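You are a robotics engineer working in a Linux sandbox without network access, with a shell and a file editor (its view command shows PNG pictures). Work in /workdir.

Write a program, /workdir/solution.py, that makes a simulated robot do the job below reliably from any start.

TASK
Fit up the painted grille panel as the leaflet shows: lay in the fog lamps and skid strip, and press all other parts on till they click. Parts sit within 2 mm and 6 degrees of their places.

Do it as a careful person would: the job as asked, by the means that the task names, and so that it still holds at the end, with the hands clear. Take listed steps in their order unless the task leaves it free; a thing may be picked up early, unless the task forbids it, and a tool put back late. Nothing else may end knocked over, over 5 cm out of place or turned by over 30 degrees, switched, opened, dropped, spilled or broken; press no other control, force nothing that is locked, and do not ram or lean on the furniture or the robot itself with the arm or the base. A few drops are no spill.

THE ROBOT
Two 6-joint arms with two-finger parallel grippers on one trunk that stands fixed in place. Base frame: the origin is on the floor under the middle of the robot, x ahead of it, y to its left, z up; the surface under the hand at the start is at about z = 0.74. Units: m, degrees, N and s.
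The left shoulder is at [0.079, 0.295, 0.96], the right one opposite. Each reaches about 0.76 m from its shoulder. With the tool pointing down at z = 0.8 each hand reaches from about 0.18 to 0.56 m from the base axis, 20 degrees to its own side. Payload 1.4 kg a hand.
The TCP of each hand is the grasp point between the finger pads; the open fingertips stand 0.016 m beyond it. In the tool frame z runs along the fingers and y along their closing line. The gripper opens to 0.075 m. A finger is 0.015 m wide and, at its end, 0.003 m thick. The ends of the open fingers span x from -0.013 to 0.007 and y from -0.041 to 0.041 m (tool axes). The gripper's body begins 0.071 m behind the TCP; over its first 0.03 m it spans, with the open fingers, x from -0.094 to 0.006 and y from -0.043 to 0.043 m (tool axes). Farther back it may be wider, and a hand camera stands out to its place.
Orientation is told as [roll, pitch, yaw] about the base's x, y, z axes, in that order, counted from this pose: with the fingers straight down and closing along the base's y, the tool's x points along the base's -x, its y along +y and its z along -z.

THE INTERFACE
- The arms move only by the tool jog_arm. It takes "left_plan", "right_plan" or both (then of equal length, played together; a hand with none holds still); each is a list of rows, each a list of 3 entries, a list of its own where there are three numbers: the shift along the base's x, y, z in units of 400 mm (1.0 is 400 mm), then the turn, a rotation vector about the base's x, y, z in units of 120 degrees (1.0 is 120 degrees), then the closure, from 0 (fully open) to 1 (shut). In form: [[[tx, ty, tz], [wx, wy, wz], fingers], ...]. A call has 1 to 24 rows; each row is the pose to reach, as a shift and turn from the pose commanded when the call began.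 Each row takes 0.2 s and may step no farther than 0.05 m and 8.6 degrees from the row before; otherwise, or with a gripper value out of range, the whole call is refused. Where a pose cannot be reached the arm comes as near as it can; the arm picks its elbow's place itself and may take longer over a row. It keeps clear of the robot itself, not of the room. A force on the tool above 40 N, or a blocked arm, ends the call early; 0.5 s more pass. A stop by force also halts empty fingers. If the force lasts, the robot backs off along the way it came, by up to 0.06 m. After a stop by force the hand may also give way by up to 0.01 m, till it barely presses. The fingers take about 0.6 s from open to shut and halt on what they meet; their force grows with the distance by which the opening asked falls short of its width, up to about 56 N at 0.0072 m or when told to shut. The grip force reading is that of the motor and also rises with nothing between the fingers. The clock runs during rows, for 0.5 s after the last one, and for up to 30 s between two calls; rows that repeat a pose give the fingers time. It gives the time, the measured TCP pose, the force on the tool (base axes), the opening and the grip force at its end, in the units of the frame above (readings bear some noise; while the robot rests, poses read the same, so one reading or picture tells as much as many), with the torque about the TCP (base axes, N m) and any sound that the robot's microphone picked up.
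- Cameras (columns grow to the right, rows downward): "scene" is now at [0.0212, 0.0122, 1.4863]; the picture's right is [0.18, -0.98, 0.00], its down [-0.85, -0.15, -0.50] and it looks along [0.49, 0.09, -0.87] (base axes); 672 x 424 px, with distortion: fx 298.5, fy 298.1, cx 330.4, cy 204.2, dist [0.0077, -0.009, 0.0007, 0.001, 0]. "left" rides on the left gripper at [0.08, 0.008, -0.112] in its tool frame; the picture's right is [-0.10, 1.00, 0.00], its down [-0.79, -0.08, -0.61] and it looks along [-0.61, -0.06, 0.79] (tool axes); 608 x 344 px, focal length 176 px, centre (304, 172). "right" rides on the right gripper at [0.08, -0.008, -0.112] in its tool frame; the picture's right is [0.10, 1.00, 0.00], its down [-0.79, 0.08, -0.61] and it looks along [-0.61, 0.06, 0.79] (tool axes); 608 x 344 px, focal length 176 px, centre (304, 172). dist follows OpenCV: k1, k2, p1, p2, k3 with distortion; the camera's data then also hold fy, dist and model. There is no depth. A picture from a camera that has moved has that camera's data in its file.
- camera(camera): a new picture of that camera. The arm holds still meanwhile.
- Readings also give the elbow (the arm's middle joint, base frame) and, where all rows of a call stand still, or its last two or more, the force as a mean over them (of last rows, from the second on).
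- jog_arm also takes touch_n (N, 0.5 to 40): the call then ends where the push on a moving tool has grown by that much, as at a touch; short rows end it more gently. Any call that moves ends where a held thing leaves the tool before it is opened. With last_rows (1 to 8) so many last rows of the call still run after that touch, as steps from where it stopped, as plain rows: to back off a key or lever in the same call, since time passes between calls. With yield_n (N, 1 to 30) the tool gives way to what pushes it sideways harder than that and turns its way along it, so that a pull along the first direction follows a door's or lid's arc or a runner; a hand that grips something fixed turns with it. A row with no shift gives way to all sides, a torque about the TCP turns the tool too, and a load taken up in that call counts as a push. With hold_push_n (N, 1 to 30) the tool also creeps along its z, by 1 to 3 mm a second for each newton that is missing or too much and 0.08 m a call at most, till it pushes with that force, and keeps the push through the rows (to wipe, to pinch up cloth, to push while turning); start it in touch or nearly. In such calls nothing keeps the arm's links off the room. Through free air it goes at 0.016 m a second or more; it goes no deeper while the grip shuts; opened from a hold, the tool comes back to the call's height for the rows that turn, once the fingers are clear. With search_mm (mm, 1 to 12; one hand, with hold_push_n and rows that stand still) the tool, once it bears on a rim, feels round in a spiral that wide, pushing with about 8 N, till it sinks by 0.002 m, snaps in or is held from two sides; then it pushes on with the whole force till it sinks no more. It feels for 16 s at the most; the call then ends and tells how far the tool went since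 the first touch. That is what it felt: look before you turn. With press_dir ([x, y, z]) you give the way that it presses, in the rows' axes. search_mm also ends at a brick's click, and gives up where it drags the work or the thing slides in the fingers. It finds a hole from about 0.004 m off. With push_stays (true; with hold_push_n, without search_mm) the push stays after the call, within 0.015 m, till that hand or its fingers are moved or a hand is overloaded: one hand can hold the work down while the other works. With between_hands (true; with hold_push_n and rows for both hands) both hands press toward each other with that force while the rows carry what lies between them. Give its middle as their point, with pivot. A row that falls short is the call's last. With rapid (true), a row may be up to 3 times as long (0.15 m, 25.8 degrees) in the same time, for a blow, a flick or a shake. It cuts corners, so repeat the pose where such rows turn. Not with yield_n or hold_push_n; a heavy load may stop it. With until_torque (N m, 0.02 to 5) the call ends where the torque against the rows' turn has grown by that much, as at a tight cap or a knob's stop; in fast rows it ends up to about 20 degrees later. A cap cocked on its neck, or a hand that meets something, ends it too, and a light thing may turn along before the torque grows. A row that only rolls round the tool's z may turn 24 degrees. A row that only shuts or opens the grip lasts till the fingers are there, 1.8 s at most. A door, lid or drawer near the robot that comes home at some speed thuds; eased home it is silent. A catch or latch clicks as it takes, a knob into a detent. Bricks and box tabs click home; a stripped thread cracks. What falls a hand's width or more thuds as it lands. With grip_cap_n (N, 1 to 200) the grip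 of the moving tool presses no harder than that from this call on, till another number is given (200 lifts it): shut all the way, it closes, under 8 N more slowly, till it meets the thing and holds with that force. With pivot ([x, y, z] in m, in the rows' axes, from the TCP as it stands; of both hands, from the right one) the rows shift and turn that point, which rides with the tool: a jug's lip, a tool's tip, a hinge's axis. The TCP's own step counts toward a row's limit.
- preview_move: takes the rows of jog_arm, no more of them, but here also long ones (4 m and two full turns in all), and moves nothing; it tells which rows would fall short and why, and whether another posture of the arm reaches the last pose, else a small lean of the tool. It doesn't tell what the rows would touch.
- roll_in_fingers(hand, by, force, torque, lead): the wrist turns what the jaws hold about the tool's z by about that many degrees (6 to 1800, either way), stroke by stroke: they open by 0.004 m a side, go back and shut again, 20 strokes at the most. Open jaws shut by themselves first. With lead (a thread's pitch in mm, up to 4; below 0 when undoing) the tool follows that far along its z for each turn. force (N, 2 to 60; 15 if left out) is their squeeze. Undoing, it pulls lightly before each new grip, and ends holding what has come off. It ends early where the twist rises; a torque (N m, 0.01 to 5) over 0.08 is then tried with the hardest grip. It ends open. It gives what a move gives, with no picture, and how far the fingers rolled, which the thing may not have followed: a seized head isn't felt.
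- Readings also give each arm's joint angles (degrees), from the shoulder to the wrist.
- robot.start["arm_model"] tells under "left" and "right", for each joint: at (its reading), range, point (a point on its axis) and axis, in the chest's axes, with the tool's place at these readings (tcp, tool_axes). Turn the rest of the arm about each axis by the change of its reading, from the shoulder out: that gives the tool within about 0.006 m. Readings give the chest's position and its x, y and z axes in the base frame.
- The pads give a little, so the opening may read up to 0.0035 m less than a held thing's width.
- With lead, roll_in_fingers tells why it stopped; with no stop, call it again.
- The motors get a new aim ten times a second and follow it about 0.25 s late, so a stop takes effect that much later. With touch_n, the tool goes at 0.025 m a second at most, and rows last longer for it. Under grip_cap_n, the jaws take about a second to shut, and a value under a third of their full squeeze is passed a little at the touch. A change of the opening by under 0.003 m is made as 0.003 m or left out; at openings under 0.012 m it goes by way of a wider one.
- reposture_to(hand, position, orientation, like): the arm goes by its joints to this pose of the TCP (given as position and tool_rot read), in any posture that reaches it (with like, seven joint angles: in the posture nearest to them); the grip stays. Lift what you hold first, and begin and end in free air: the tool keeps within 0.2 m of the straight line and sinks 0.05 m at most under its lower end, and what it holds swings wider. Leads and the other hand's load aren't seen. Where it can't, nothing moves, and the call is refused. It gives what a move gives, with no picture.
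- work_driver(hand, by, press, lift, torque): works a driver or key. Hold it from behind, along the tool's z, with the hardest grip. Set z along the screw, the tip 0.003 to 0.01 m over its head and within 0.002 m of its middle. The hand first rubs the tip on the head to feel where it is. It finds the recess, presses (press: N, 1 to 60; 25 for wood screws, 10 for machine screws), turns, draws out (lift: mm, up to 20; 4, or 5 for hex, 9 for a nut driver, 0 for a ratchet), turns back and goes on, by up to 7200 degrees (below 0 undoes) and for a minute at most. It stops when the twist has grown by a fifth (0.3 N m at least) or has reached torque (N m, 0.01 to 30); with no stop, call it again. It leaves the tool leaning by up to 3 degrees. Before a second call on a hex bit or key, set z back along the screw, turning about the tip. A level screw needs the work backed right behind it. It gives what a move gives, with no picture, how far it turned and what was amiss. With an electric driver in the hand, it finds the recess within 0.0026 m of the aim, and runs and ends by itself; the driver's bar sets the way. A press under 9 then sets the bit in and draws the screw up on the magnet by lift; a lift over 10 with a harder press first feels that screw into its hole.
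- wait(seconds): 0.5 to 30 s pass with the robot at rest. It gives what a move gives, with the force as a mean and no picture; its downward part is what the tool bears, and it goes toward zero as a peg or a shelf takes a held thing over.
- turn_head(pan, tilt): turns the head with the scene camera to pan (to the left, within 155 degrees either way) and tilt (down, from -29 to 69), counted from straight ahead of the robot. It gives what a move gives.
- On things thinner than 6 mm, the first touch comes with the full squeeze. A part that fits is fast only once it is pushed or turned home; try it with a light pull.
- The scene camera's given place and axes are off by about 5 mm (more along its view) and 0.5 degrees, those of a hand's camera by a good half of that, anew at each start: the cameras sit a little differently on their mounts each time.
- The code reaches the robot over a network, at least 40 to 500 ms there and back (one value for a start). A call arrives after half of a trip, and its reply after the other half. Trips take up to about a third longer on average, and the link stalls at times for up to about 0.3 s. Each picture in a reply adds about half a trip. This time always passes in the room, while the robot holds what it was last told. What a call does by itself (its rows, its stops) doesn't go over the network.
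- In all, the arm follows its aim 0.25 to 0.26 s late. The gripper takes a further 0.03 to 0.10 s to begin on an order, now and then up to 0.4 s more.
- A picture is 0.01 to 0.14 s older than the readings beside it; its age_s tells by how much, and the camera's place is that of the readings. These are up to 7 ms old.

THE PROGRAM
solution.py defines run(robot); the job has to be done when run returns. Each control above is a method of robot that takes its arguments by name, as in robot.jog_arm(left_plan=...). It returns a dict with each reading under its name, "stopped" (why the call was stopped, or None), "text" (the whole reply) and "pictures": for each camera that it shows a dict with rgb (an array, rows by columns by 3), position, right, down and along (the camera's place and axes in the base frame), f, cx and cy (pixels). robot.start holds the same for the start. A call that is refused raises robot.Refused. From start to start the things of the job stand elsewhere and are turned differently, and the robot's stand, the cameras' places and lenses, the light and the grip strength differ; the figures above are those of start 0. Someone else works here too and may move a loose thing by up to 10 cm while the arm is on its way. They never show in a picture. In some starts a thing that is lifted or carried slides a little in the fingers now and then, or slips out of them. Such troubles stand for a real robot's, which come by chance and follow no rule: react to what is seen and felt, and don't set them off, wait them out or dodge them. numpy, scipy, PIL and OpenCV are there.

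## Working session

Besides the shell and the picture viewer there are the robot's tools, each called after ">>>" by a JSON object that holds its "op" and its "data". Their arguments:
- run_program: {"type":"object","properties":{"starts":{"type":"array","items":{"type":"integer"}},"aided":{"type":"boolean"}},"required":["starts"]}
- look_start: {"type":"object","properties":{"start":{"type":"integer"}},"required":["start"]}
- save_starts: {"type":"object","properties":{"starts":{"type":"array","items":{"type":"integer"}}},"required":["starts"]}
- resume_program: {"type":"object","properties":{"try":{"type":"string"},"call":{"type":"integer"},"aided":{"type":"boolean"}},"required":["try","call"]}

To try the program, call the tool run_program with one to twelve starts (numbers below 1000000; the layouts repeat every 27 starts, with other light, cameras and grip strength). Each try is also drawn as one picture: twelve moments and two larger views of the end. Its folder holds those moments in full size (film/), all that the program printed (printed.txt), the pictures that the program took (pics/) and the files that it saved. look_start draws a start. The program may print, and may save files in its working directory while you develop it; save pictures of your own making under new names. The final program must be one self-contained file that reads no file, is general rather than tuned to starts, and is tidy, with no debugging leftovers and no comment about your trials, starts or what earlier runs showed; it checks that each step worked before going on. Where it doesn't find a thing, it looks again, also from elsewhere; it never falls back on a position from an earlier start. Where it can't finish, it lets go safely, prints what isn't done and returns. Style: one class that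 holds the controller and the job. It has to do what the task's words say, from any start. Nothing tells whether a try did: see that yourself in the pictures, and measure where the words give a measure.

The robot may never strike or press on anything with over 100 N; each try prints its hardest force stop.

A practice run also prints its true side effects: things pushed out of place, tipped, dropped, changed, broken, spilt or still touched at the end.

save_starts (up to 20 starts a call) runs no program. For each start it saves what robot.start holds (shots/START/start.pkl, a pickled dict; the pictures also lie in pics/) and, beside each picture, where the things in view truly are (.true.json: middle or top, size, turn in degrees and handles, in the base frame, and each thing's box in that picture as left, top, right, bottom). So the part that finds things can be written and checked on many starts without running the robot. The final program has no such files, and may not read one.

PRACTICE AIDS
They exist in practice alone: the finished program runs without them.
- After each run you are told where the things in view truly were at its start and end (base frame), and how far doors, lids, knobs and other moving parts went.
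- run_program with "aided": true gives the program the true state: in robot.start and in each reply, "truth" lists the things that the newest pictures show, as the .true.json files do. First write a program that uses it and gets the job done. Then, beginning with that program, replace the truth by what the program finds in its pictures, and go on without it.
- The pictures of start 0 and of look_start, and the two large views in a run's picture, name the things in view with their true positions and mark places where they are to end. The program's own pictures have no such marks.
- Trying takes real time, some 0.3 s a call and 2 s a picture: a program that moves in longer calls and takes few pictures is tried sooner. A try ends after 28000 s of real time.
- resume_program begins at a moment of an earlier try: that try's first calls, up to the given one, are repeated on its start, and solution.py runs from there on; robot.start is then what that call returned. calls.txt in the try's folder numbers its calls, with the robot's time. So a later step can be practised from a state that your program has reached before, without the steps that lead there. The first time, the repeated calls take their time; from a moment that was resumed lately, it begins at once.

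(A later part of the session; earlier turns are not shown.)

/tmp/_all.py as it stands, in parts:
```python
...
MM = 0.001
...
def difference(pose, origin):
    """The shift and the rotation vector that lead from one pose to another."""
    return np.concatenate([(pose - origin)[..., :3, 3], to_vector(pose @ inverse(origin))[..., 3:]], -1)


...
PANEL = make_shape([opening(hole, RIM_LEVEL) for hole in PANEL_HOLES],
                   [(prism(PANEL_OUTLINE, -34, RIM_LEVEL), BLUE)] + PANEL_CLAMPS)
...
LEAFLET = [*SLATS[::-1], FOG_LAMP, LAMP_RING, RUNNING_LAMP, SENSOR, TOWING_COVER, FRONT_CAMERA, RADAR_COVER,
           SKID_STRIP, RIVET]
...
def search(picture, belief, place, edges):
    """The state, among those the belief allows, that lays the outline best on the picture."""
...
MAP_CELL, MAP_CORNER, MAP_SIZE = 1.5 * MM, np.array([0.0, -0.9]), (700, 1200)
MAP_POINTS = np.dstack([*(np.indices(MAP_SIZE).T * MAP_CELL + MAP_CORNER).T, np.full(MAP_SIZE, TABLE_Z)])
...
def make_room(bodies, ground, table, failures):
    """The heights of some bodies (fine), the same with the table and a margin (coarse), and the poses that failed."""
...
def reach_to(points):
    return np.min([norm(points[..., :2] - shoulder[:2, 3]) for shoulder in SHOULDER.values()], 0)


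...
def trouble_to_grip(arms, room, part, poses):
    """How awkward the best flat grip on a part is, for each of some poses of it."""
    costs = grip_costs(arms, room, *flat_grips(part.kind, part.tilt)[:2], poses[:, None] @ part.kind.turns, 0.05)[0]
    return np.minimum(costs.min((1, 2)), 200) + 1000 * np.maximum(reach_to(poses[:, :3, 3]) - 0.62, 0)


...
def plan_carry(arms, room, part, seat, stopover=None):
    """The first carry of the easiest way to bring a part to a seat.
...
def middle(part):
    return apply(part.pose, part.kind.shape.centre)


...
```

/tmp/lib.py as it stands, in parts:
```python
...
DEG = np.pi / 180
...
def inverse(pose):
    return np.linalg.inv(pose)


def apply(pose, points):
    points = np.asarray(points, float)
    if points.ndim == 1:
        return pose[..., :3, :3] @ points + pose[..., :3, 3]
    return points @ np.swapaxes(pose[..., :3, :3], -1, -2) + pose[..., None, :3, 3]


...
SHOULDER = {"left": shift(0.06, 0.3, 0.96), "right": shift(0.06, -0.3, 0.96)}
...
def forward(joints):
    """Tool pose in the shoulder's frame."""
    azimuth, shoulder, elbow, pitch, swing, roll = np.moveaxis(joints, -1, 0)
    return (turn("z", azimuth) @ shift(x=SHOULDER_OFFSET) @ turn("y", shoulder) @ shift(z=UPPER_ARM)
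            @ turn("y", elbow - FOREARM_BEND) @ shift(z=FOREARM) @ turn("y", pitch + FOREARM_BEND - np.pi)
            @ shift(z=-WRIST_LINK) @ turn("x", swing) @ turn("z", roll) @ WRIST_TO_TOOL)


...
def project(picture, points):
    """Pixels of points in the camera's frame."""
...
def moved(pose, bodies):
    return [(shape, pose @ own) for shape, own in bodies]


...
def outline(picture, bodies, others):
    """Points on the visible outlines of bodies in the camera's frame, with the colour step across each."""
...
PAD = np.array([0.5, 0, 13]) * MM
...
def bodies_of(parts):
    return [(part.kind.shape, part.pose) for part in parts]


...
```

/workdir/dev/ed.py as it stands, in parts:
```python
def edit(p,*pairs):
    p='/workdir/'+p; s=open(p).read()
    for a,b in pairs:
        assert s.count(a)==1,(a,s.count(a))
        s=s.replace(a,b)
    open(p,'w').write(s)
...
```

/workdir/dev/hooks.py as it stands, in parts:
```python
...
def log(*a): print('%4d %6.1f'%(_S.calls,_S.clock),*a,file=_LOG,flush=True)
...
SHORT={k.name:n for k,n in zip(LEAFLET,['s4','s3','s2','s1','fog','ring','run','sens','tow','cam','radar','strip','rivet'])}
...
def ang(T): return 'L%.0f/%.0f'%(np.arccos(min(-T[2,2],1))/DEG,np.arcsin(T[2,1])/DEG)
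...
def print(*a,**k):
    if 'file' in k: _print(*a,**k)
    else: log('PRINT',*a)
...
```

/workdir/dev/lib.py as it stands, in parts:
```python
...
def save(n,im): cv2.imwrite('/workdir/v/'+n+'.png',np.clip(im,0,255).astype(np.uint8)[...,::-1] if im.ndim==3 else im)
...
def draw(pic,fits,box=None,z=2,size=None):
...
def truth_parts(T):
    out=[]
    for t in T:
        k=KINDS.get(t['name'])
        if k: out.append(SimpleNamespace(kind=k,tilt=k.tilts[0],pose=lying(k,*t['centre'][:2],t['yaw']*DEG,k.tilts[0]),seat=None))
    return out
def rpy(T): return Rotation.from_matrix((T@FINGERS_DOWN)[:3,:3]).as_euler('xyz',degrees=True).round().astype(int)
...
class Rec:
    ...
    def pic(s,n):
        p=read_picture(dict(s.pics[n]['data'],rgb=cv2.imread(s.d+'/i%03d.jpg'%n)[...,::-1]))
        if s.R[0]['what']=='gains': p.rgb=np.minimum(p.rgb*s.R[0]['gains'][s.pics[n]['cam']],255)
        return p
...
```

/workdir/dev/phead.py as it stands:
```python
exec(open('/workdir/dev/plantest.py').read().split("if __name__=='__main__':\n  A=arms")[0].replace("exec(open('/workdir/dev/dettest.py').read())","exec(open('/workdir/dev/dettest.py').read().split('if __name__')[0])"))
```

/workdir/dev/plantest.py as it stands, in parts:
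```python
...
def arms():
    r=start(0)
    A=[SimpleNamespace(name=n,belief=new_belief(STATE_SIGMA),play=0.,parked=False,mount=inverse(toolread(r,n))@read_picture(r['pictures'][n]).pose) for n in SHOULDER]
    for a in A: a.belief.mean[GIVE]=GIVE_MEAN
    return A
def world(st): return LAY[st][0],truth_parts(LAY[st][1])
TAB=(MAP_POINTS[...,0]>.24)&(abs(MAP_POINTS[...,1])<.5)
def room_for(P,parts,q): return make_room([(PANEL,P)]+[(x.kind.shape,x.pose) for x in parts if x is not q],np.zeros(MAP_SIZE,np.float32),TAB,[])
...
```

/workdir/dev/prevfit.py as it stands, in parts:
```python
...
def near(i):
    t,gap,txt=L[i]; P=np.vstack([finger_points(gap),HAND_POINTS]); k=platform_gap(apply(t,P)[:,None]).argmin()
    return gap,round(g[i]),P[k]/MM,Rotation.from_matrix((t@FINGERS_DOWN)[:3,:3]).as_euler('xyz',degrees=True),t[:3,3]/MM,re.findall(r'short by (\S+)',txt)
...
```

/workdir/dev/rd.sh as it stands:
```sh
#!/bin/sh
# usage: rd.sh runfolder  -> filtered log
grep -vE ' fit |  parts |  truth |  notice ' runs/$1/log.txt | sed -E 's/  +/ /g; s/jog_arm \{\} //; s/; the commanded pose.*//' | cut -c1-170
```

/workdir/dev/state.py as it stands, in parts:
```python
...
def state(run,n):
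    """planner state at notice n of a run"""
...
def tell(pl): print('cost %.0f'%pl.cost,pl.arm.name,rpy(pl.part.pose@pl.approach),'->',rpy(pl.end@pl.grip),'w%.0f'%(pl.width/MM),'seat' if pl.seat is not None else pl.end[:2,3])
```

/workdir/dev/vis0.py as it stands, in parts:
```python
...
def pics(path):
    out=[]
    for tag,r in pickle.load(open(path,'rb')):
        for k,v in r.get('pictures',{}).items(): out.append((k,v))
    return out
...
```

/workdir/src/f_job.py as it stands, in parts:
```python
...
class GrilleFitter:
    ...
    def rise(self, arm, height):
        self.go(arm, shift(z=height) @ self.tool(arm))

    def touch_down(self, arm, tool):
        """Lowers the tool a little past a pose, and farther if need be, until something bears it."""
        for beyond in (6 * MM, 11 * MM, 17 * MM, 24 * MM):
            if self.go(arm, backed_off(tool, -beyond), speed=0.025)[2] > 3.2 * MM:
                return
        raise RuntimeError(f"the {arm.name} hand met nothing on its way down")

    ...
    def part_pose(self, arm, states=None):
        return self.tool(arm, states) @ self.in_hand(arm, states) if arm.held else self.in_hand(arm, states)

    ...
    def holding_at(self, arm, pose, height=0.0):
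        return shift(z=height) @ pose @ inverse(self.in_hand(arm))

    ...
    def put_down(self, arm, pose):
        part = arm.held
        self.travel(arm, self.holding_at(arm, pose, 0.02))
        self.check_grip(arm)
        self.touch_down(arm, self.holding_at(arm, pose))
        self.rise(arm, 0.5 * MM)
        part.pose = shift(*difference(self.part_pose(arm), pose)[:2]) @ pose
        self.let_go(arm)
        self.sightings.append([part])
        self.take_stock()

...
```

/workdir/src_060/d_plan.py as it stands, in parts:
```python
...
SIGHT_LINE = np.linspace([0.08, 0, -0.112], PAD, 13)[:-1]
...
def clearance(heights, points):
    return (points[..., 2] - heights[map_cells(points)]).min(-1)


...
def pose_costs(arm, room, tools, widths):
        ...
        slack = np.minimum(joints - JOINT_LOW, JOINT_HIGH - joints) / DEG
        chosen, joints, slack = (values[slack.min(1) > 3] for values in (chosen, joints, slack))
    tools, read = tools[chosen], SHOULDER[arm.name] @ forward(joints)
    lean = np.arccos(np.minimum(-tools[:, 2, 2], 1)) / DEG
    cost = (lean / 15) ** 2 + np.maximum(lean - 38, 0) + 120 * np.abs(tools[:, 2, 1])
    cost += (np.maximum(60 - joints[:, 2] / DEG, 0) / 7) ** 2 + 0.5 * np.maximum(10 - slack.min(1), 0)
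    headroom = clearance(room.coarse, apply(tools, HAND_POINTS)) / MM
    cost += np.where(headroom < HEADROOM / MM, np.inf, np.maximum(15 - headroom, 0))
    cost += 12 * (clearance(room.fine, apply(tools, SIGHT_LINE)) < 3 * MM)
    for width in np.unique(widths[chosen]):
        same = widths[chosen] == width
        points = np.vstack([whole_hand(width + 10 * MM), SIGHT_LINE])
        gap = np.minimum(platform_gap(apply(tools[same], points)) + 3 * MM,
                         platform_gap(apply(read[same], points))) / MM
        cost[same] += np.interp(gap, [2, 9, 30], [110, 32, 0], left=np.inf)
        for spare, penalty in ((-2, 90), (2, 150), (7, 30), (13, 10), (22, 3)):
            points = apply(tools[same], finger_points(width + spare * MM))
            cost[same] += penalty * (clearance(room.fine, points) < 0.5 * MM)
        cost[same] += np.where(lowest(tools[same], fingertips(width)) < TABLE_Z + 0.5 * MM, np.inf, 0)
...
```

```bash
cd /workdir && grep "  parts" runs/061_start4086/log.txt | head -1 | tr ' ' '\n' | grep rivet; grep "  parts" runs/061_start4113/log.txt | head -1 | tr ' ' '\n' | grep rivet; ls runs | awk -F_ '{print $1}' | uniq -c | tr '\n' ';'; cat > /tmp/r.py <<'E'
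exec(open('/workdir/dev/lib.py').read())
out=[]
for d in sorted(glob.glob('/workdir/runs/0[3-6]*/rec.pkl')):
    run=d.split('/')[-2]
    try: R=Rec(run)
    except Exception: continue
    S_=[r for r in R.R if r['what']=='steer' and 'by' in r]
    for i,r in enumerate(S_):
        if r['by'][-3:]==['put_down','rise','go']:
            k=i-1
            while S_[k-1]['by'][-2]=='touch_down': k-=1
            S=SHOULDER[r['arm']]; f=lambda q:apply(S@forward(np.array(q,float)),PAD)*1e3
            out.append(((f(r['q0'])-f(S_[k]['w'][-1]))[2]-6,run,r['n'],(f(r['q0'])-f(S_[k]['w'][-1]))[:2].round(),rpy(S@forward(r['q0']))))
out.sort(key=lambda e:e[0]); print(len(out),np.percentile([o[0] for o in out],[0,5,50,90,95]))
for o in out[-14:]: print(o)
E
python3 /tmp/r.py
```

```text
rivet(0.62,-0.28)w0.8
rivet(0.46,-0.06)p0.4
rivet(0.33,-0.21)w0.9
rivet(0.46,-0.06)p0.4
rivet(0.33,-0.21)w0.9
      1 002;      1 004;      2 005;      3 006;      1 007;      1 008;      2 009;      3 010;      2 011;      2 012;      2 013;     12 014;      1 015;      1 016;     12 017;     12 018;     12 019;     12 020;      3 021;      8 022;     12 023;      1 024;      2 025;      1 026;     12 027;     12 028;     12 029;     12 030;      1 031;      1 032;     12 033;     12 034;     12 035;     12 036;     10 037;     12 038;      1 039;      1 040;      6 041;     12 042;     12 043;     12 044;      3 045;      1 046;      1 047;      1 048;     12 049;      1 050;      1 051;      1 052;      1 053;      1 054;      1 055;      1 056;     12 057;      1 058;      4 059;     12 060;      8 061;628 [-6.13 -2.31 -0.66  1.43  2.36]
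(np.float64(3.7846033479412426), '042_start2055', 37, array([-0.,  0.]), array([  1,  -6, -27]))
(np.float64(3.9551572079571997), '055_start4039', 22, array([4., 1.]), array([ 63, -10,  -2]))
(np.float64(4.267101506753875), '034_start327', 31, array([ 0., -0.]), array([ 1,  4, 20]))
(np.float64(4.3941615962284), '056_start4039', 83, array([7., 4.]), array([-61,  -8,  51]))
(np.float64(5.538317501064398), '034_start246', 32, array([ 1., -1.]), array([ -4,   6, -22]))
(np.float64(5.694081525570255), '033_start1031', 139, array([2., 1.]), array([ -1,  37, 150]))
(np.float64(5.871642199905864), '061_start4086', 31, array([-1.,  1.]), array([ -3,  -9, -39]))
(np.float64(6.218833227147684), '033_start1048', 76, array([ 7., -0.]), array([  5,  13, -85]))
(np.float64(6.901724240285603), '030_start1015', 109, array([0., 0.]), array([ 2, 26, 30]))
(np.float64(9.453708055983157), '049_start4014', 120, array([-1., -2.]), array([  0,  13, 138]))
(np.float64(9.534014200460547), '030_start1013', 98, array([-1.,  0.]), array([ -1,   3, 132]))
(np.float64(14.582992470209206), '033_start1031', 19, array([1., 0.]), array([ -2,   4, -29]))
(np.float64(21.862685925299616), '061_start4086', 18, array([26.,  1.]), array([ -1, -57, -25]))
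(np.float64(22.244384473549758), '061_start4113', 18, array([23., -0.]), array([ -1, -56, -28]))
```

```bash
cd /workdir && ls dev && cat dev/shovetest.py dev/state.py
```

```text
alltruth.py
base0.py
bias.py
blocks.py
bodyfit.py
build.sh
cal.pkl
cal0.pkl
cal1.pkl
cal7.pkl
calcam.py
calib.py
calib2.py
calib3.py
camtilt.py
camtilt2.py
cast.pkl
cast.py
contact.py
core.py
crop.py
depths.py
detall.py
dettest.py
diperr.py
dipq.py
dips.py
e1.py
e2.py
e21.py
e22.py
e25.py
e3.py
e4.py
e5.py
e6.py
e7.py
e8.py
e9.py
early.py
ed.py
ends.py
fallen.py
fallen2.py
far.py
far2.py
farlist.py
felt.py
fin.py
fitfing.py
fitparts.py
fitshape.py
fitviews.py
fl.sh
fp.py
fric.py
full.py
gripstat.py
hasfallen.py
hooks.py
hovertest.py
kin.py
kinlib.py
lastat.py
layouts.pkl
lengthwise.py
lib.py
lifted.py
ln.sh
meas.pkl
mkresume.py
mont.py
moves.py
near.py
nearblock.py
notice.py
oldcal.py
panel0.py
panels.pkl
phead.py
pickset.py
pics.py
pinned.py
plantest.py
presses.py
presstest.py
prevfit.py
prevfit2.py
rd.sh
res.py
rs.sh
seated.py
seefit.py
seepanel.py
setseq.py
setstat.py
settle.py
shoves.py
shovetest.py
sl.sh
slatgap.py
slatreg.py
slatz.py
slides.py
slips.py
st.py
stack.py
state.py
steers.py
stops.py
stripdips.py
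sunk.py
swept.py
t_drag.py
t_edge.py
t_far.py
t_grip.py
t_home.py
t_radar.py
t_roll.py
t_shove.py
t_slats.py
t_upside.py
topple.py
tr.py
trials.py
vis0.py
why.py
exec(open('/workdir/dev/phead.py').read())
import time
A=arms(); TAB=(MAP_POINTS[...,0]>.2)&(abs(MAP_POINTS[...,1])<.75)
for st in map(int,sys.argv[1:]):
    P,parts=world(st)
    full=make_room([(PANEL,P)]+[(k.shape,s) for k in LEAFLET for s in P@k.seats],np.zeros(MAP_SIZE,np.float32),TAB,[])
    for q in parts:
        q.fallen=False
        t=trouble_to_grip(A,full,q,q.pose[None])[0]
        if t<35: continue
        s='%d %s(%.3f,%.3f) full %.0f:'%(st,SHORT[q.kind.name],*middle(q)[:2],t); aw=0
        for k in range(4):
            room=room_for(P,parts,q); p=plan_carry(A,room,q,P@q.kind.seats[0],True); g=q.pose@p.approach
            awk=q.kind.length<.1 and GrilleFitter.awkward(SimpleNamespace(room=room),p)
            s+=' grip %.0f/%.0f %s w%.0f'%(p.reach,p.cost,ang(g),p.width/MM)
            if not awk: break
            aw=1; t0=time.time(); r=plan_shove(A,room,q)
            if not r: s+=' NOSHOVE'; break
            d=(r[1][2]-r[1][1])[:2,3]; q.pose=shift(*d)@q.pose
            s+=' | SHOVE %s (%.0f,%.0f) %s h%.0f %.0fs'%(r[0].name[0],*d/MM,ang(r[1][0]),(apply(r[1][0],PAD)[2]-TABLE_Z)/MM,time.time()-t0)
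        if aw or t>85: print(s,flush=True)
exec(open('/workdir/dev/phead.py').read())
KN={k.name:k for k in LEAFLET}
def recpic(run,R,n):
    r=next(r for r in R if r['what']=='pic' and r['n']==n)
    return read_picture(dict(r['data'],rgb=cv2.imread(f'/workdir/runs/{run}/i{n:03d}.jpg')[...,::-1]))
def state(run,n):
    """planner state at notice n of a run"""
    R=pickle.load(open(f'/workdir/runs/{run}/rec.pkl','rb')); N=[r for r in R if r['what']=='notice']
    pic=recpic(run,R,N[0]['n']); pic.pose=N[0]['pose']; v=lay_out(pic,[(PANEL,N[0]['panel']),(PLATFORM,shift())]); bulky=set_aside_bulky(v)
    r=[r for r in N if r['n']<=n][-1]; parts=[SimpleNamespace(kind=KN[k],pose=p,fitted=f,tilt=t,fallen=t in KN[k].falls) for k,p,f,t in r['parts']]
    s=SimpleNamespace(R=R,panel=r['panel'],parts=parts,blocks=find_block(v),ground=np.float32((TABLE_Z+.25)*bulky),table=~grown(~v.table,.02),arms=arms())
    s.room=lambda q=None:make_room([(PANEL,s.panel)]+bodies_of(without(s.blocks+parts,[q])),s.ground,s.table,[])
    s.near=lambda x,y:min([p for p in parts if not p.fitted],key=lambda p:norm(p.pose[:2,3]-[x,y]))
    return s
def rpy(T): return Rotation.from_matrix((T@FINGERS_DOWN)[:3,:3]).as_euler('xyz',degrees=True).round().astype(int)
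def tell(pl): print('cost %.0f'%pl.cost,pl.arm.name,rpy(pl.part.pose@pl.approach),'->',rpy(pl.end@pl.grip),'w%.0f'%(pl.width/MM),'seat' if pl.seat is not None else pl.end[:2,3])
```

```bash
cd /workdir && cat > /tmp/camw.py <<'E'
exec(open('/workdir/dev/phead.py').read())
A=arms(); TAB=(MAP_POINTS[...,0]>.2)&(abs(MAP_POINTS[...,1])<.75)
H0=HAND_POINTS.copy(); H1=H0.copy(); H1[-18:,1]*=24/16
for st in range(27):
    P,parts=world(st)
    full=make_room([(PANEL,P)]+[(k.shape,s) for k in LEAFLET for s in P@k.seats],np.zeros(MAP_SIZE,np.float32),TAB,[])
    for q in parts:
        q.fallen=False; HAND_POINTS=H0
        if reach_to(middle(q))<.58: continue
        t=trouble_to_grip(A,full,q,q.pose[None])[0]
        if t<100: continue
        s='%d %s(%.3f,%.3f) full %.0f:'%(st,SHORT[q.kind.name],*middle(q)[:2],t)
        for HAND_POINTS in (H0,H1):
            room=room_for(P,parts,q); p=plan_carry(A,room,q,P@q.kind.seats[0],True); g=q.pose@p.approach
            s+=' | grip %.0f/%.0f %s w%.0f'%(p.reach,p.cost,ang(g),p.width/MM)
        print(s,flush=True)
E
timeout 560 python3 /tmp/camw.py
```

```text
3 fog(0.713,0.080) full 269: | grip 42/161 lean48/sl-2 w48 | grip 42/191 lean48/sl-2 w48
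3 sens(0.697,0.001) full 284: | grip 121/313 lean49/sl-34 w25 | grip 117/333 lean54/sl34 w25
9 ring(0.766,0.366) full 289: | grip 87/368 lean52/sl-15 w59 | grip 87/368 lean52/sl-15 w59
9 radar(0.760,-0.224) full 284: | grip 37/201 lean52/sl3 w32 | grip 37/213 lean55/sl1 w33
11 cam(0.695,0.001) full 270: | grip 46/305 lean53/sl-2 w26 | grip 46/310 lean55/sl-2 w27
21 cam(0.633,-0.008) full 222: | grip 30/211 lean40/sl0 w27 | grip 30/211 lean40/sl0 w27
22 ring(0.759,0.115) full 303: | grip 365/609 lean56/sl14 w59 | grip inf/inf lean60/sl0 w57
23 cam(0.712,-0.169) full 234: | grip 36/268 lean45/sl-5 w34 | grip 36/268 lean45/sl-5 w34
```

```bash
cd /workdir && cat > /tmp/r.py <<'E'
exec(open('/workdir/dev/lib.py').read())
for run in ('061_start4086','061_start4113','061_start3033'):
    R=Rec(run); print(run)
    for r in R.R:
        if r['what']=='steer' and r['n'] in (17,18) and r['arm']=='right' and ('put_down' in r['by'] or 'touch_down' in r['by']):
            print(r['call'],r['by'][-3:],'q0',r['q0']/DEG,'\n    c',r['c']/DEG,'\n    q-c',(r['q']-r['c'])/DEG,'F',r['F'],len(r['w']))
E
python3 /tmp/r.py; sed -n 56,64p runs/061_start4086/calls.txt
```

```text
061_start4086
57 ['put_down', 'travel', 'cross'] q0 [ 6.31 77.39 39.32 13.35  3.89 12.37] 
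    c [ 18.3   24.17 143.11 -26.59 -33.42 -28.37] 
    q-c [-0.14 -0.95 -0.3   0.02 -0.19  0.15] F [-1.4 -0.7  4. ] 25
59 ['g', 'touch_down', 'go'] q0 [ 18.09  23.18 142.95 -26.81 -33.45 -28.1 ] 
    c [ 18.27  30.85 143.06 -33.48 -33.04 -28.45] 
    q-c [ 0.08 -2.09 -0.54 -4.97 -3.12  0.57] F [-2.1  1.2  8.4] 8
60 ['put_down', 'rise', 'go'] q0 [ 18.35  28.76 142.52 -38.45 -36.15 -27.88] 
    c [ 18.27  28.58 142.78 -38.17 -35.96 -28.04] 
    q-c [ 0.16  0.09  0.   -0.96 -0.68 -0.03] F [ 1.6 -0.2 -1. ] 1
62 ['let_go', 'rise', 'go'] q0 [ 18.37  28.56 142.88 -38.88 -36.17 -28.07] 
    c [ 18.21  19.53 141.98 -29.42 -35.95 -27.97] 
    q-c [-0.05  0.33  0.34 -0.45  0.16  0.  ] F [ 0.8  0.3 -1.3] 4
061_start4113
60 ['put_down', 'travel', 'cross'] q0 [ 6.64 80.11 33.53 15.91  1.75 10.59] 
    c [ 18.33  24.45 141.24 -23.37 -35.65 -31.47] 
    q-c [-0.33 -1.16  0.04 -0.36  0.05  0.4 ] F [0.2 0.2 2.2] 25
62 ['g', 'touch_down', 'go'] q0 [ 18.01  23.34 141.31 -23.91 -35.58 -30.97] 
    c [ 18.14  30.34 141.68 -29.82 -35.47 -31.28] 
    q-c [-0.14 -2.73 -0.1  -4.71 -2.61  0.79] F [-3.8 -0.2 10.9] 8
63 ['put_down', 'rise', 'go'] q0 [ 18.    27.6  141.58 -34.53 -38.08 -30.49] 
    c [ 18.14  27.44 141.67 -34.25 -37.89 -30.65] 
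    q-c [-0.26  0.04 -0.24 -0.32 -0.54  0.3 ] F [0.  0.7 0.3] 1
65 ['let_go', 'rise', 'go'] q0 [ 17.94  27.47 141.44 -34.63 -38.38 -30.35] 
    c [ 18.02  18.88 140.22 -25.28 -38.17 -30.44] 
    q-c [-0.08  0.6   0.07 -0.35  0.18  0.17] F [-0.1  0.2  0. ] 4
061_start3033
60 ['put_down', 'travel', 'cross'] q0 [ 6.44 81.1  32.04 16.7   2.58 11.55] 
    c [-16.56  44.34 102.62  -2.89  37.77  45.97] 
    q-c [-0.01 -0.47  0.13  0.18 -0.18  0.  ] F [0.  0.5 1. ] 19
62 ['g', 'touch_down', 'go'] q0 [-16.57  43.84 102.7   -2.52  37.57  46.16] 
    c [-16.38  48.36 102.26  -7.04  37.83  45.59] 
    q-c [-0.03 -0.98 -0.18  0.41  0.09 -0.05] F [-1.2  1.1  2. ] 7
63 ['put_down', 'rise', 'go'] q0 [-16.41  47.37 102.07  -6.63  37.92  45.54] 
    c [-16.38  47.36 102.26  -6.58  37.83  45.59] 
    q-c [-0.15 -0.01 -0.29  0.15  0.16  0.06] F [0.7 0.9 0.1] 1
65 ['let_go', 'rise', 'go'] q0 [-16.51  47.35 101.95  -6.45  37.97  45.69] 
    c [-16.4   41.85 101.22  -0.64  37.85  45.62] 
    q-c [-0.03  0.45 -0.58  0.48  0.06  0.04] F [ 1.7 -1.1 -0.8] 4
56 178.9 s jog_arm
57 181.1 s jog_arm
58 181.6 s camera
59 184.9 s jog_arm
60 186.5 s jog_arm
61 188.6 s jog_arm
62 190.8 s jog_arm
63 198.9 s jog_arm
64 201.7 s jog_arm
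```

```bash
cd /workdir && cat > /tmp/r.py <<'E'
exec(open('/workdir/dev/lib.py').read())
R=Rec('061_start4086'); p=R.pic(18)
f=[f for f in R.fits if f['n']==18][0]
C=inverse(f['T0']); print(C[:3,3],C[:3,2],f['share'],f['length'])
parts=truth_parts([t for t in R.pics[18]['truth'] if t['name']!='radar cover'])
print([(t['name'],t['centre']) for t in R.pics[18]['truth'] if 'rivet' in t['name']])
e=outline(p,moved(f['T0'],bodies_of(parts)+[(PANEL,f['bodies'][0][1])]),[]); px=project(p,e.points)
save('a',draw(p,[SimpleNamespace(dbg=(e,px,e.weight,0*e.weight,px))],z=2))
e=[r for r in R.R if r['what']=='notice' and r['n']==16][0]
print([(k,T[:2,3]) for k,T,f_,t in e['parts'] if 'rivet' in k])
E
python3 /tmp/r.py; ls runs/061_start4086; grep -i rivet runs/061_start4086/*.txt | grep -v log.txt | head
```

```text
[ 0.3  -0.21  0.79] [ 0.92 -0.39 -0.03] 0.857991222127249 29.956459151415956
[]
[('push rivet', array([ 0.63, -0.28])), ('push rivet', array([ 0.46, -0.04])), ('push rivet', array([ 0.32, -0.21]))]
calls.txt
film
film.png
i001.jpg
i002.jpg
i003.jpg
i004.jpg
i005.jpg
i006.jpg
i007.jpg
i008.jpg
i009.jpg
i010.jpg
i011.jpg
i012.jpg
i013.jpg
i014.jpg
i015.jpg
i016.jpg
i017.jpg
i018.jpg
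i019.jpg
i020.jpg
i021.jpg
i022.jpg
i023.jpg
i024.jpg
i025.jpg
i026.jpg
i027.jpg
i028.jpg
i029.jpg
i030.jpg
i031.jpg
i032.jpg
i033.jpg
i034.jpg
i035.jpg
i036.jpg
i037.jpg
i038.jpg
i039.jpg
i040.jpg
i041.jpg
i042.jpg
i043.jpg
i044.jpg
i045.jpg
i046.jpg
i047.jpg
i048.jpg
i049.jpg
i050.jpg
i051.jpg
i052.jpg
i053.jpg
i054.jpg
i055.jpg
i056.jpg
i057.jpg
i058.jpg
i059.jpg
i060.jpg
i061.jpg
i062.jpg
i063.jpg
i064.jpg
i065.jpg
i066.jpg
i067.jpg
i068.jpg
i069.jpg
i070.jpg
i071.jpg
i072.jpg
i073.jpg
i074.jpg
i075.jpg
log.txt
pics
printed.txt
rec.pkl
solution.py
```

View /workdir/v/a.png

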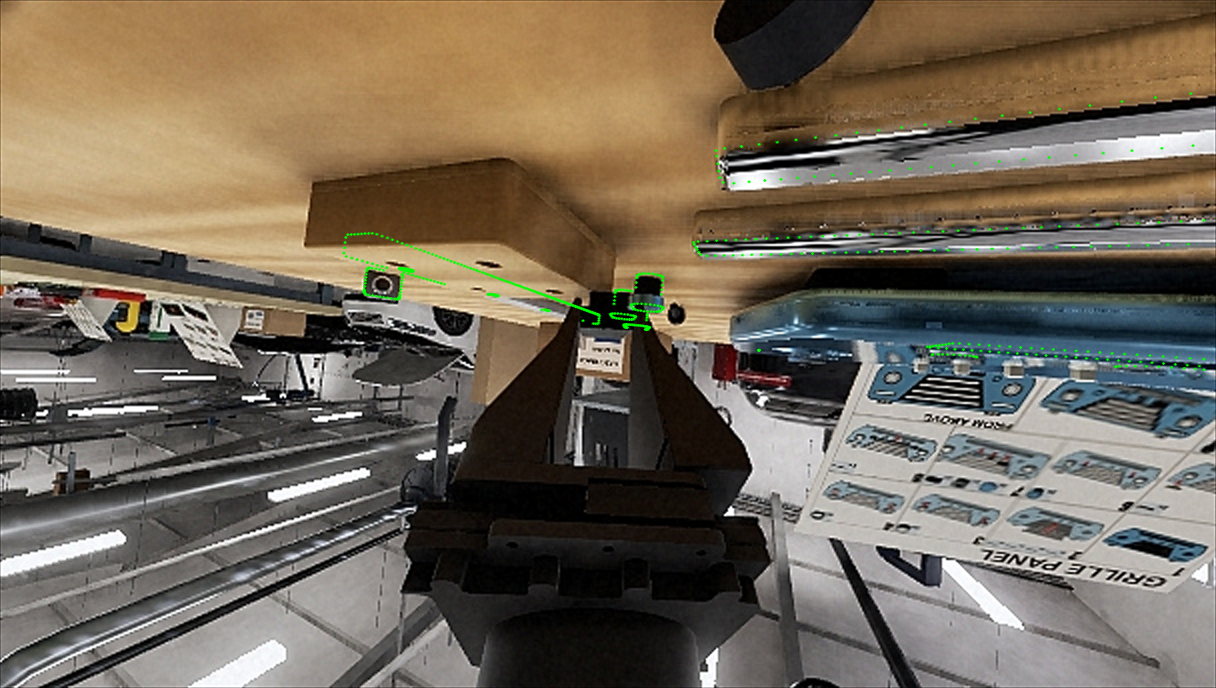

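```bash
cd /workdir && python3 - <<'E'
exec(open('dev/ed.py').read())
edit('src/d_plan.py',
('''    cost += 12 * (clearance(room.fine, apply(tools, SIGHT_LINE)) < 3 * MM)
''','''    cost += 12 * (clearance(room.fine, apply(tools, SIGHT_LINE)) < 3 * MM)
    cost += 15 * (clearance(room.coarse, apply(tools, SIGHT_LINE[:3])) < 0.022)
'''))
edit('src/f_job.py',
('''        self.touch_down(arm, self.holding_at(arm, pose))
        self.rise(arm, 0.5 * MM)
''','''        self.touch_down(arm, self.holding_at(arm, pose))
        if difference(self.part_pose(arm), pose)[2] > 0.012 and pose is not arm.taken_from:
            raise RuntimeError(f"something is in the way of setting the {part.kind.name} down")
        self.rise(arm, 0.5 * MM)
'''))
E
cat > /tmp/r.py <<'E'
exec(open('/workdir/dev/state.py').read())
for run in ('061_start4086','061_start4113','061_start3033'):
    s=state(run,16); q=s.near(.76,-.22); tell(plan_carry(s.arms,s.room(q),q,s.panel@q.kind.seats[0],True))
E
python3 /tmp/r.py; sed -i 's/for HAND_POINTS in (H0,H1)/for HAND_POINTS in (H0,)/' /tmp/camw.py; timeout 500 python3 /tmp/camw.py
```

```text
cost 271 right [ -7 -50  20] -> [ -7 -50  56] w33 [ 0.59 -0.48]
cost 228 right [ -7 -49  19] -> [ -7 -49  53] w32 [ 0.59 -0.48]
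cost 247 right [ -7 -49  19] -> [ -7 -49  54] w32 [ 0.59 -0.48]
3 fog(0.713,0.080) full 269: | grip 57/176 lean48/sl-2 w48
3 sens(0.697,0.001) full 284: | grip 117/328 lean49/sl-34 w25
9 ring(0.766,0.366) full 289: | grip 87/368 lean52/sl-15 w59
9 radar(0.760,-0.224) full 284: | grip 37/201 lean52/sl3 w32
11 cam(0.695,0.001) full 270: | grip 46/305 lean53/sl-2 w26
21 cam(0.633,-0.008) full 222: | grip 19/226 lean40/sl0 w27
22 ring(0.759,0.115) full 303: | grip 365/609 lean56/sl14 w59
23 cam(0.712,-0.169) full 234: | grip 36/268 lean45/sl-5 w34
```

```bash
cd /workdir && dev/rd.sh 061_start4082 | awk '/PLAN s2/{p=1} p' | head -40
```

```text
 150 385.8 PLAN s2 right cost 52 at [411. -91.5] [ 0 0 80] -> [ 0 0 124] w12 STOP [345.1 -74.7] #39 true-ref [3. 2.5 0. ] yaw 79 tilt 0
 153 395.8 sight #40 [-5.8 -1.3 18.2 0.5 -0.5 0.1] true-ref [ 3.3 -1.7 0. ] yaw 79 tilt 0
 155 400.0 felt -0.9 True
 156 400.0 sight #41 [-1.1 -2.4 -6.9 0.3 -0.3 0.2] true-ref [ 3.2 -1.7 0. ] yaw 79 tilt 0
 164 412.1 picked #41 gap 11.0 grip [ 0. 0. -5.1 0.1 0.1 -0. ] true-ref [ 3.3 -1.7 0. ] yaw 79 tilt 0
 166 416.2 #42 at [ 0. 0.9 18.9 0.3 -0.1 0.1] Fz 1 true-ref [ 2.9 -1.3 19. ] yaw 124 tilt 1
 173 431.6 PLAN s2 right cost 21 at [343.5 -76.5] [ 0 24 124] -> [ 4 24 -87] w12 seat #43 true-ref [ 4.5 -0.5 0. ] yaw 124 tilt 0
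 176 441.2 sight #44 [-8.3 -1.6 16.2 0.1 0.2 -0.1] true-ref [ 4.2 -2.5 0. ] yaw 124 tilt 0
 178 445.4 felt 0.3 True
 179 445.4 sight #45 [ 2.5 0.1 -5.7 0.1 -0.3 -0.1] true-ref [ 4.2 -2.2 0. ] yaw 124 tilt 0
 186 455.1 picked #46 gap 11.0 grip [ 0.3 0. -0.9 0.1 -0.1 -0.1] true-ref [ 4.6 -2. -0.2] yaw 124 tilt 0
 189 464.8 #47 at [ 3.7 2. 20.6 -0.2 -0.5 -0.2] Fz -0 true-ref [ 4.2 -3.9 20.6] yaw -90 tilt 4
 191 466.6 #48 at [ 3.4 2.2 10.2 -0.2 -0.4 -0.4] Fz 0 true-ref [ 5.2 -2.9 10.6] yaw -90 tilt 4
 195 476.0 #49 at [ 1.1 0.1 4.6 -0.7 -0.4 -0.2] Fz 4 true-ref [ 4.2 -0.9 4.6] yaw -90 tilt 3
 197 478.0 #50 at [ 0.8 0.2 4.5 -0.8 -0.2 -0.1] Fz 3 true-ref [ 4.2 -0.9 4.6] yaw -89 tilt 3
 201 487.6 #51 at [ 1.7 0.2 4.6 -0.3 -0.2 -0.1] Fz 5 true-ref [ 4.2 -1.9 4.6] yaw -89 tilt 3
 203 489.6 #52 at [ 0.8 0.4 4.5 -0.5 0.2 -0.1] Fz 3 true-ref [ 4.2 -0.9 4.6] yaw -89 tilt 3
 207 499.1 #53 at [ 0.8 0.3 3.8 -0.5 -0.2 -0. ] Fz 5 true-ref [ 4.2 -0.9 3.6] yaw -89 tilt 3
 209 500.9 #54 at [ 0.8 0.3 3.9 -0.9 0. -0.1] Fz 2 true-ref [ 4.2 -0.9 4.6] yaw -89 tilt 3
 213 510.4 #55 at [-5. 2.6 6.5 0.7 0.2 0.4] Fz 4 true-ref [6.2 5.1 6.6] yaw -89 tilt 4
 217 519.9 #56 at [ 1.5 0.3 4. -0.3 0.3 -0. ] Fz 4 true-ref [ 4.2 -1.9 4.6] yaw -89 tilt 3
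 219 521.9 #57 at [ 0.8 0.3 4.4 -0.4 0.7 -0. ] Fz 3 true-ref [ 4.2 -0.9 4.6] yaw -89 tilt 3
 223 531.6 #58 at [-6.4 2. 6.4 0.6 0.4 0.3] Fz 4 true-ref [5.2 6.1 6.6] yaw -89 tilt 4
 227 541.3 #59 at [ 1.7 -0.2 4.6 0.1 -0.3 -0.1] Fz 4 true-ref [ 3.2 -1.9 4.6] yaw -90 tilt 4
 229 543.2 #60 at [ 0.7 0.4 4.6 -0.1 0.4 -0. ] Fz 3 true-ref [ 4.2 -0.9 4.6] yaw -89 tilt 4
 233 552.7 #61 at [ 1.2 -0.3 4.6 -0.3 -0.2 0. ] Fz 4 true-ref [ 3.2 -0.9 4.6] yaw -89 tilt 3
 235 554.7 #62 at [ 0.7 0.2 4.5 -0.4 0.2 0. ] Fz 2 true-ref [ 4.2 -0.9 4.6] yaw -89 tilt 3
 239 564.4 #63 at [-8.4 0.1 6.4 0.5 0.5 0.5] Fz 4 true-ref [3.2 8.1 6.6] yaw -89 tilt 4
 243 574.1 #64 at [ 1.7 -0.1 4.6 0.4 0.2 0.2] Fz 4 true-ref [ 3.2 -1.9 4.6] yaw -89 tilt 4
 245 576.1 #65 at [0.8 0.2 4.5 0.4 0.8 0.1] Fz 3 true-ref [ 3.2 -0.9 4.6] yaw -89 tilt 4
 249 585.7 #66 at [-5.9 0.8 6.4 0.5 0.5 0.6] Fz 3 true-ref [4.2 6.1 6.6] yaw -89 tilt 4
 253 595.4 #67 at [-5.2 -2.2 6.4 0.3 0.5 0.5] Fz 3 true-ref [1.2 5.1 6.6] yaw -89 tilt 4
 255 597.3 #68 at [-5.5 -1.4 6.3 0.2 0.6 0.4] Fz 3 true-ref [2.2 5.1 6.6] yaw -89 tilt 4
 259 606.8 #69 at [ 1.8 -0.1 4.5 0.5 0.5 0.3] Fz 4 true-ref [ 3.2 -1.9 4.6] yaw -89 tilt 4
 261 608.8 #70 at [0.9 0.3 4.5 0.3 1.3 0.1] Fz 0 true-ref [ 4.2 -0.9 4.6] yaw -89 tilt 4
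 265 618.4 #71 at [-9.5 -2.1 6.4 0.6 0.5 0.8] Fz 5 true-ref [1.2 9.1 6.6] yaw -89 tilt 4
 267 620.4 #72 at [-10.1 -0.5 6.4 0.7 0.7 0.8] Fz 2 true-ref [ 2.2 10.1 6.6] yaw -89 tilt 5
 267 620.4 PRINT Trouble: the short chrome slat doesn't go in.
 271 632.0 #73 at [ 51.4 -214.8 2.9 -1.8 -5.2 -147.2] Fz -1 
 277 645.5 PLAN s2 right cost 23 at [345. -78.] [ 0 -32 124] -> [ -5 -32 94] w12 seat #74 true-ref [4. 0. 0.] yaw 124 tilt 0
```

```bash
cd /workdir && cat > dev/slatdips.py <<'E'
import re,glob,sys,numpy as np
eps=[]
for f in sorted(glob.glob('/workdir/runs/0[3-6]*/log.txt')):
    run=f.split('/')[-2]; cur=None
    if int(run[:3])<33: continue
    for l in open(f):
        m=re.search(r'PLAN (\w+) (\w+) cost.*-> \[(.*?)\] w\d+ (\w+)',l)
        if m:
            cur=dict(run=run,kind=m[1],rpy=m[3].split(),at=[],out='') if m[1] in('s1','s2','s3','s4') and m[4]=='seat' else None
            if cur: eps.append(cur)
        if not cur: continue
        m=re.search(r'^ *(\d+) .*#(\d+) at \[(.*?)\] Fz (\S+) true-ref \[(.*?)\] yaw (\S+) tilt (\S+)',l)
        if m and not cur['out']: cur['at'].append((int(m[1]),int(m[2]),np.array(m[3].split(),float),np.array(m[5].split(),float),int(m[7])))
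        if 'inserted' in l: cur['out']='in'
        if ' press ' in l: cur['out']+=' '+l.split()[-1]
        if 'PRINT' in l: cur['out']+=' '+l.split('Trouble:')[-1].strip()[-25:]
eps=[e for e in eps if len(e['at'])>2 and e['at'][0][4]<60]
if __name__=='__main__':
    np.set_printoptions(precision=1,suppress=True,linewidth=200)
    print(len(eps),np.bincount([len(e['at']) for e in eps]))
    for e in eps:
        if len(e['at'])>9 or e['out'] not in('in','in ok'):
            print(e['run'],e['kind'],e['rpy'],len(e['at']),e['out'],'|',' '.join('(%.1f %.1f %.1f|%.1f)'%(a[2][1],a[2][2],a[2][5],a[3][2]) for a in e['at'][2:][-6:]))
    good=[e for e in eps if e['out'] in('in','in ok')]
    Z=np.array([[e['at'][-1][2][2],e['at'][-1][3][2],e['at'][-1][2][1],e['at'][-1][2][5],float(e['rpy'][1])] for e in good])
    print(np.percentile(Z,[0,2,10,50,90,98,100],axis=0))
    print(np.histogram(Z[:,1],np.arange(-1,9)))
E
python3 dev/slatdips.py | cut -c1-250
```

```text
286 [  0   0   0   0 236   2  27   1   3   1   5   0   2   0   2   1   1   0   2   0   0   0   1   0   0   0   2]
033_start1026 s2 ['0', '-36', '96'] 6 in ok  chrome slat is in sight.  chrome slat is in sight.  chrome slat is in sight.  chrome slat is in sight.  chrome slat is in sight.  chrome slat is in sight. t, push rivet, push rivet | (-4.8 7.1 -0.1|7.0) (-
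033_start1031 s2 ['4', '24', '-87'] 15 in ok | (0.2 4.4 -0.2|4.6) (2.6 6.8 0.2|6.6) (-0.3 5.0 -0.1|4.6) (0.1 4.9 -0.2|4.6) (0.0 3.2 -0.1|3.6) (0.2 4.0 -0.2|3.6)
035_start1085 s4 ['-18', '-27', '99'] 10 in ok | (-0.2 3.0 0.1|3.8) (-0.5 2.9 0.1|3.8) (-0.3 2.9 0.2|3.8) (-0.5 2.8 0.1|3.8) (-0.6 2.2 0.1|3.8) (-0.8 2.6 -0.0|3.8)
035_start1085 s3 ['-10', '-36', '96'] 4 in ok  chrome slat is in sight. | (0.2 2.0 0.2|3.3) (-0.3 3.1 -0.1|4.3)
035_start1085 s2 ['-5', '-32', '93'] 22 in ok | (0.1 4.4 -0.3|4.6) (-1.3 7.0 0.5|6.6) (0.6 4.2 0.2|4.6) (0.0 4.6 -0.3|4.6) (0.5 3.2 0.1|3.6) (-0.1 3.9 -0.4|4.6)
035_start1089 s2 ['-10', '-36', '95'] 10 in is now the measured one). NOCLICK t chrome slat isn't home. | (-3.0 5.5 -0.2|6.3) (-3.1 5.7 -0.2|7.3) (-0.9 3.1 -0.1|4.3) (-1.5 2.9 -0.3|4.3) (-1.5 1.3 -0.6|4.3) (-2.0 1.3 -0.7|4.3)
035_start1102 s2 ['8', '16', '-86'] 18 in ok | (2.1 5.8 0.1|6.3) (2.1 5.7 0.1|6.3) (0.1 3.8 -0.1|4.3) (0.8 3.8 -0.2|4.3) (0.3 2.6 -0.2|3.3) (0.7 3.8 -0.4|4.3)
035_start1104 s4 ['0', '20', '96'] 4 in ok  chrome slat is in sight.  chrome slat is in sight. | (0.2 0.3 0.0|1.0) (0.0 0.5 0.0|1.0)
036_start1112 s4 ['-18', '-27', '100'] 14 in ok | (-0.5 2.8 0.2|3.8) (-1.0 2.7 -0.1|3.8) (0.7 4.6 0.2|5.8) (0.5 4.5 0.1|5.8) (-0.6 2.3 0.1|3.8) (-0.8 2.3 -0.0|3.8)
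036_start1112 s3 ['-10', '-36', '97'] 6 in NOCLICK g chrome slat isn't home. | (-0.5 3.2 -0.2|4.3) (-1.1 3.1 -0.6|4.3) (-1.0 2.3 -0.5|4.3) (-1.7 2.2 -1.0|4.3)
036_start1112 s3 ['-10', '-36', '97'] 12 in ok | (-0.6 3.1 -0.4|4.3) (-1.1 3.1 -0.7|4.3) (-0.4 2.8 -0.2|4.3) (-0.7 2.8 -0.4|4.3) (-0.7 2.4 -0.4|4.3) (-1.0 2.5 -0.6|4.3)
036_start1129 s3 ['-14', '-27', '97'] 4 in NOCLICK g chrome slat isn't home. | (0.3 -0.2 0.4|4.0) (-0.1 -0.1 0.1|4.0)
036_start1129 s2 ['8', '16', '-87'] 10 in ok | (0.1 3.5 0.1|4.3) (0.6 3.6 0.0|4.3) (0.2 3.6 -0.0|4.3) (0.7 3.5 -0.0|4.3) (0.4 2.8 -0.2|4.3) (0.7 3.6 -0.4|4.3)
042_start2063 s4 ['-4', '12', '88'] 12 in ok | (0.5 2.9 0.5|4.6) (0.5 2.9 0.5|4.6) (0.6 3.0 0.4|4.6) (0.4 2.9 0.4|4.6) (0.2 2.2 0.2|4.6) (0.2 2.8 0.3|4.6)
042_start2074 s2 ['8', '16', '-86'] 16 in ok | (0.1 3.2 0.1|4.3) (0.7 3.2 -0.1|4.3) (2.2 5.0 0.5|6.3) (2.2 5.0 0.5|6.3) (0.1 2.9 -0.0|4.3) (0.6 3.2 -0.3|4.3)
049_start4014 s4 ['0', '-48', '95'] 10 in ok | (-3.5 6.2 -0.1|7.0) (-5.1 7.4 -0.0|8.0) (-2.3 5.6 -0.1|7.0) (-4.2 6.8 -0.1|8.0) (1.2 -2.2 0.0|1.0) (0.5 -0.3 -0.1|2.0)
049_start4018 s2 ['8', '16', '-86'] 10 in ok | (-0.0 4.0 -0.0|4.3) (0.2 4.0 -0.1|4.3) (-0.1 3.8 -0.2|4.3) (0.1 3.9 -0.2|4.3) (0.2 1.5 -0.3|2.3) (0.6 3.5 -0.3|4.3)
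061_start3029 s1 ['0', '-32', '-89'] 7 in ok no fog lamp is in sight. no fog lamp is in sight. no fog lamp is in sight. no fog lamp is in sight. no fog lamp is in sight. no fog lamp is in sight. | (1.3 6.5 -0.0|7.0) (6.2 6.4 0.4|7.0) (2.7 6.6 -0.1|7.
061_start4055 s2 ['4', '24', '-88'] 26 in ok | (0.1 3.9 -0.1|4.6) (0.0 4.2 -0.1|4.6) (-0.9 4.4 -0.4|4.6) (-0.7 4.4 -0.6|4.6) (0.2 3.8 0.4|4.6) (0.8 4.2 0.3|4.6)
061_start4072 s2 ['8', '16', '-86'] 14 in ok | (-0.1 3.2 -0.3|4.3) (0.3 3.3 -0.2|4.3) (0.2 3.1 -0.0|4.3) (1.0 3.1 -0.0|4.3) (-0.1 3.1 -0.4|4.3) (-0.0 3.2 -0.5|4.3)
061_start4082 s2 ['4', '24', '-87'] 26  hrome slat doesn't go in. | (-2.2 6.4 0.5|6.6) (-1.4 6.3 0.4|6.6) (-0.1 4.5 0.3|4.6) (0.3 4.5 0.1|4.6) (-2.1 6.4 0.8|6.6) (-0.5 6.4 0.8|6.6)
061_start4113 s2 ['14', '27', '-84'] 18 in ok | (0.9 5.7 0.7|6.0) (1.3 5.7 0.7|6.0) (-2.5 5.7 0.9|6.0) (-1.7 5.7 0.8|6.0) (0.3 3.0 -0.2|3.0) (0.8 3.6 -0.2|4.0)
[[ -2.6   1.   -1.8  -0.7 -48. ]
 [ -1.    1.   -1.2  -0.5 -36. ]
 [ -0.5   1.   -0.8  -0.3 -36. ]
 [  0.2   1.   -0.1  -0.  -12. ]
 [  2.2   4.1   0.5   0.2  16. ]
 [  3.6   4.6   0.8   0.4  24. ]
 [  4.2   4.8   1.2   0.7  32. ]]
(array([  0,   0, 190,  32,  21,  35,   0,   0,   0]), array([-1,  0,  1,  2,  3,  4,  5,  6,  7,  8]))
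```

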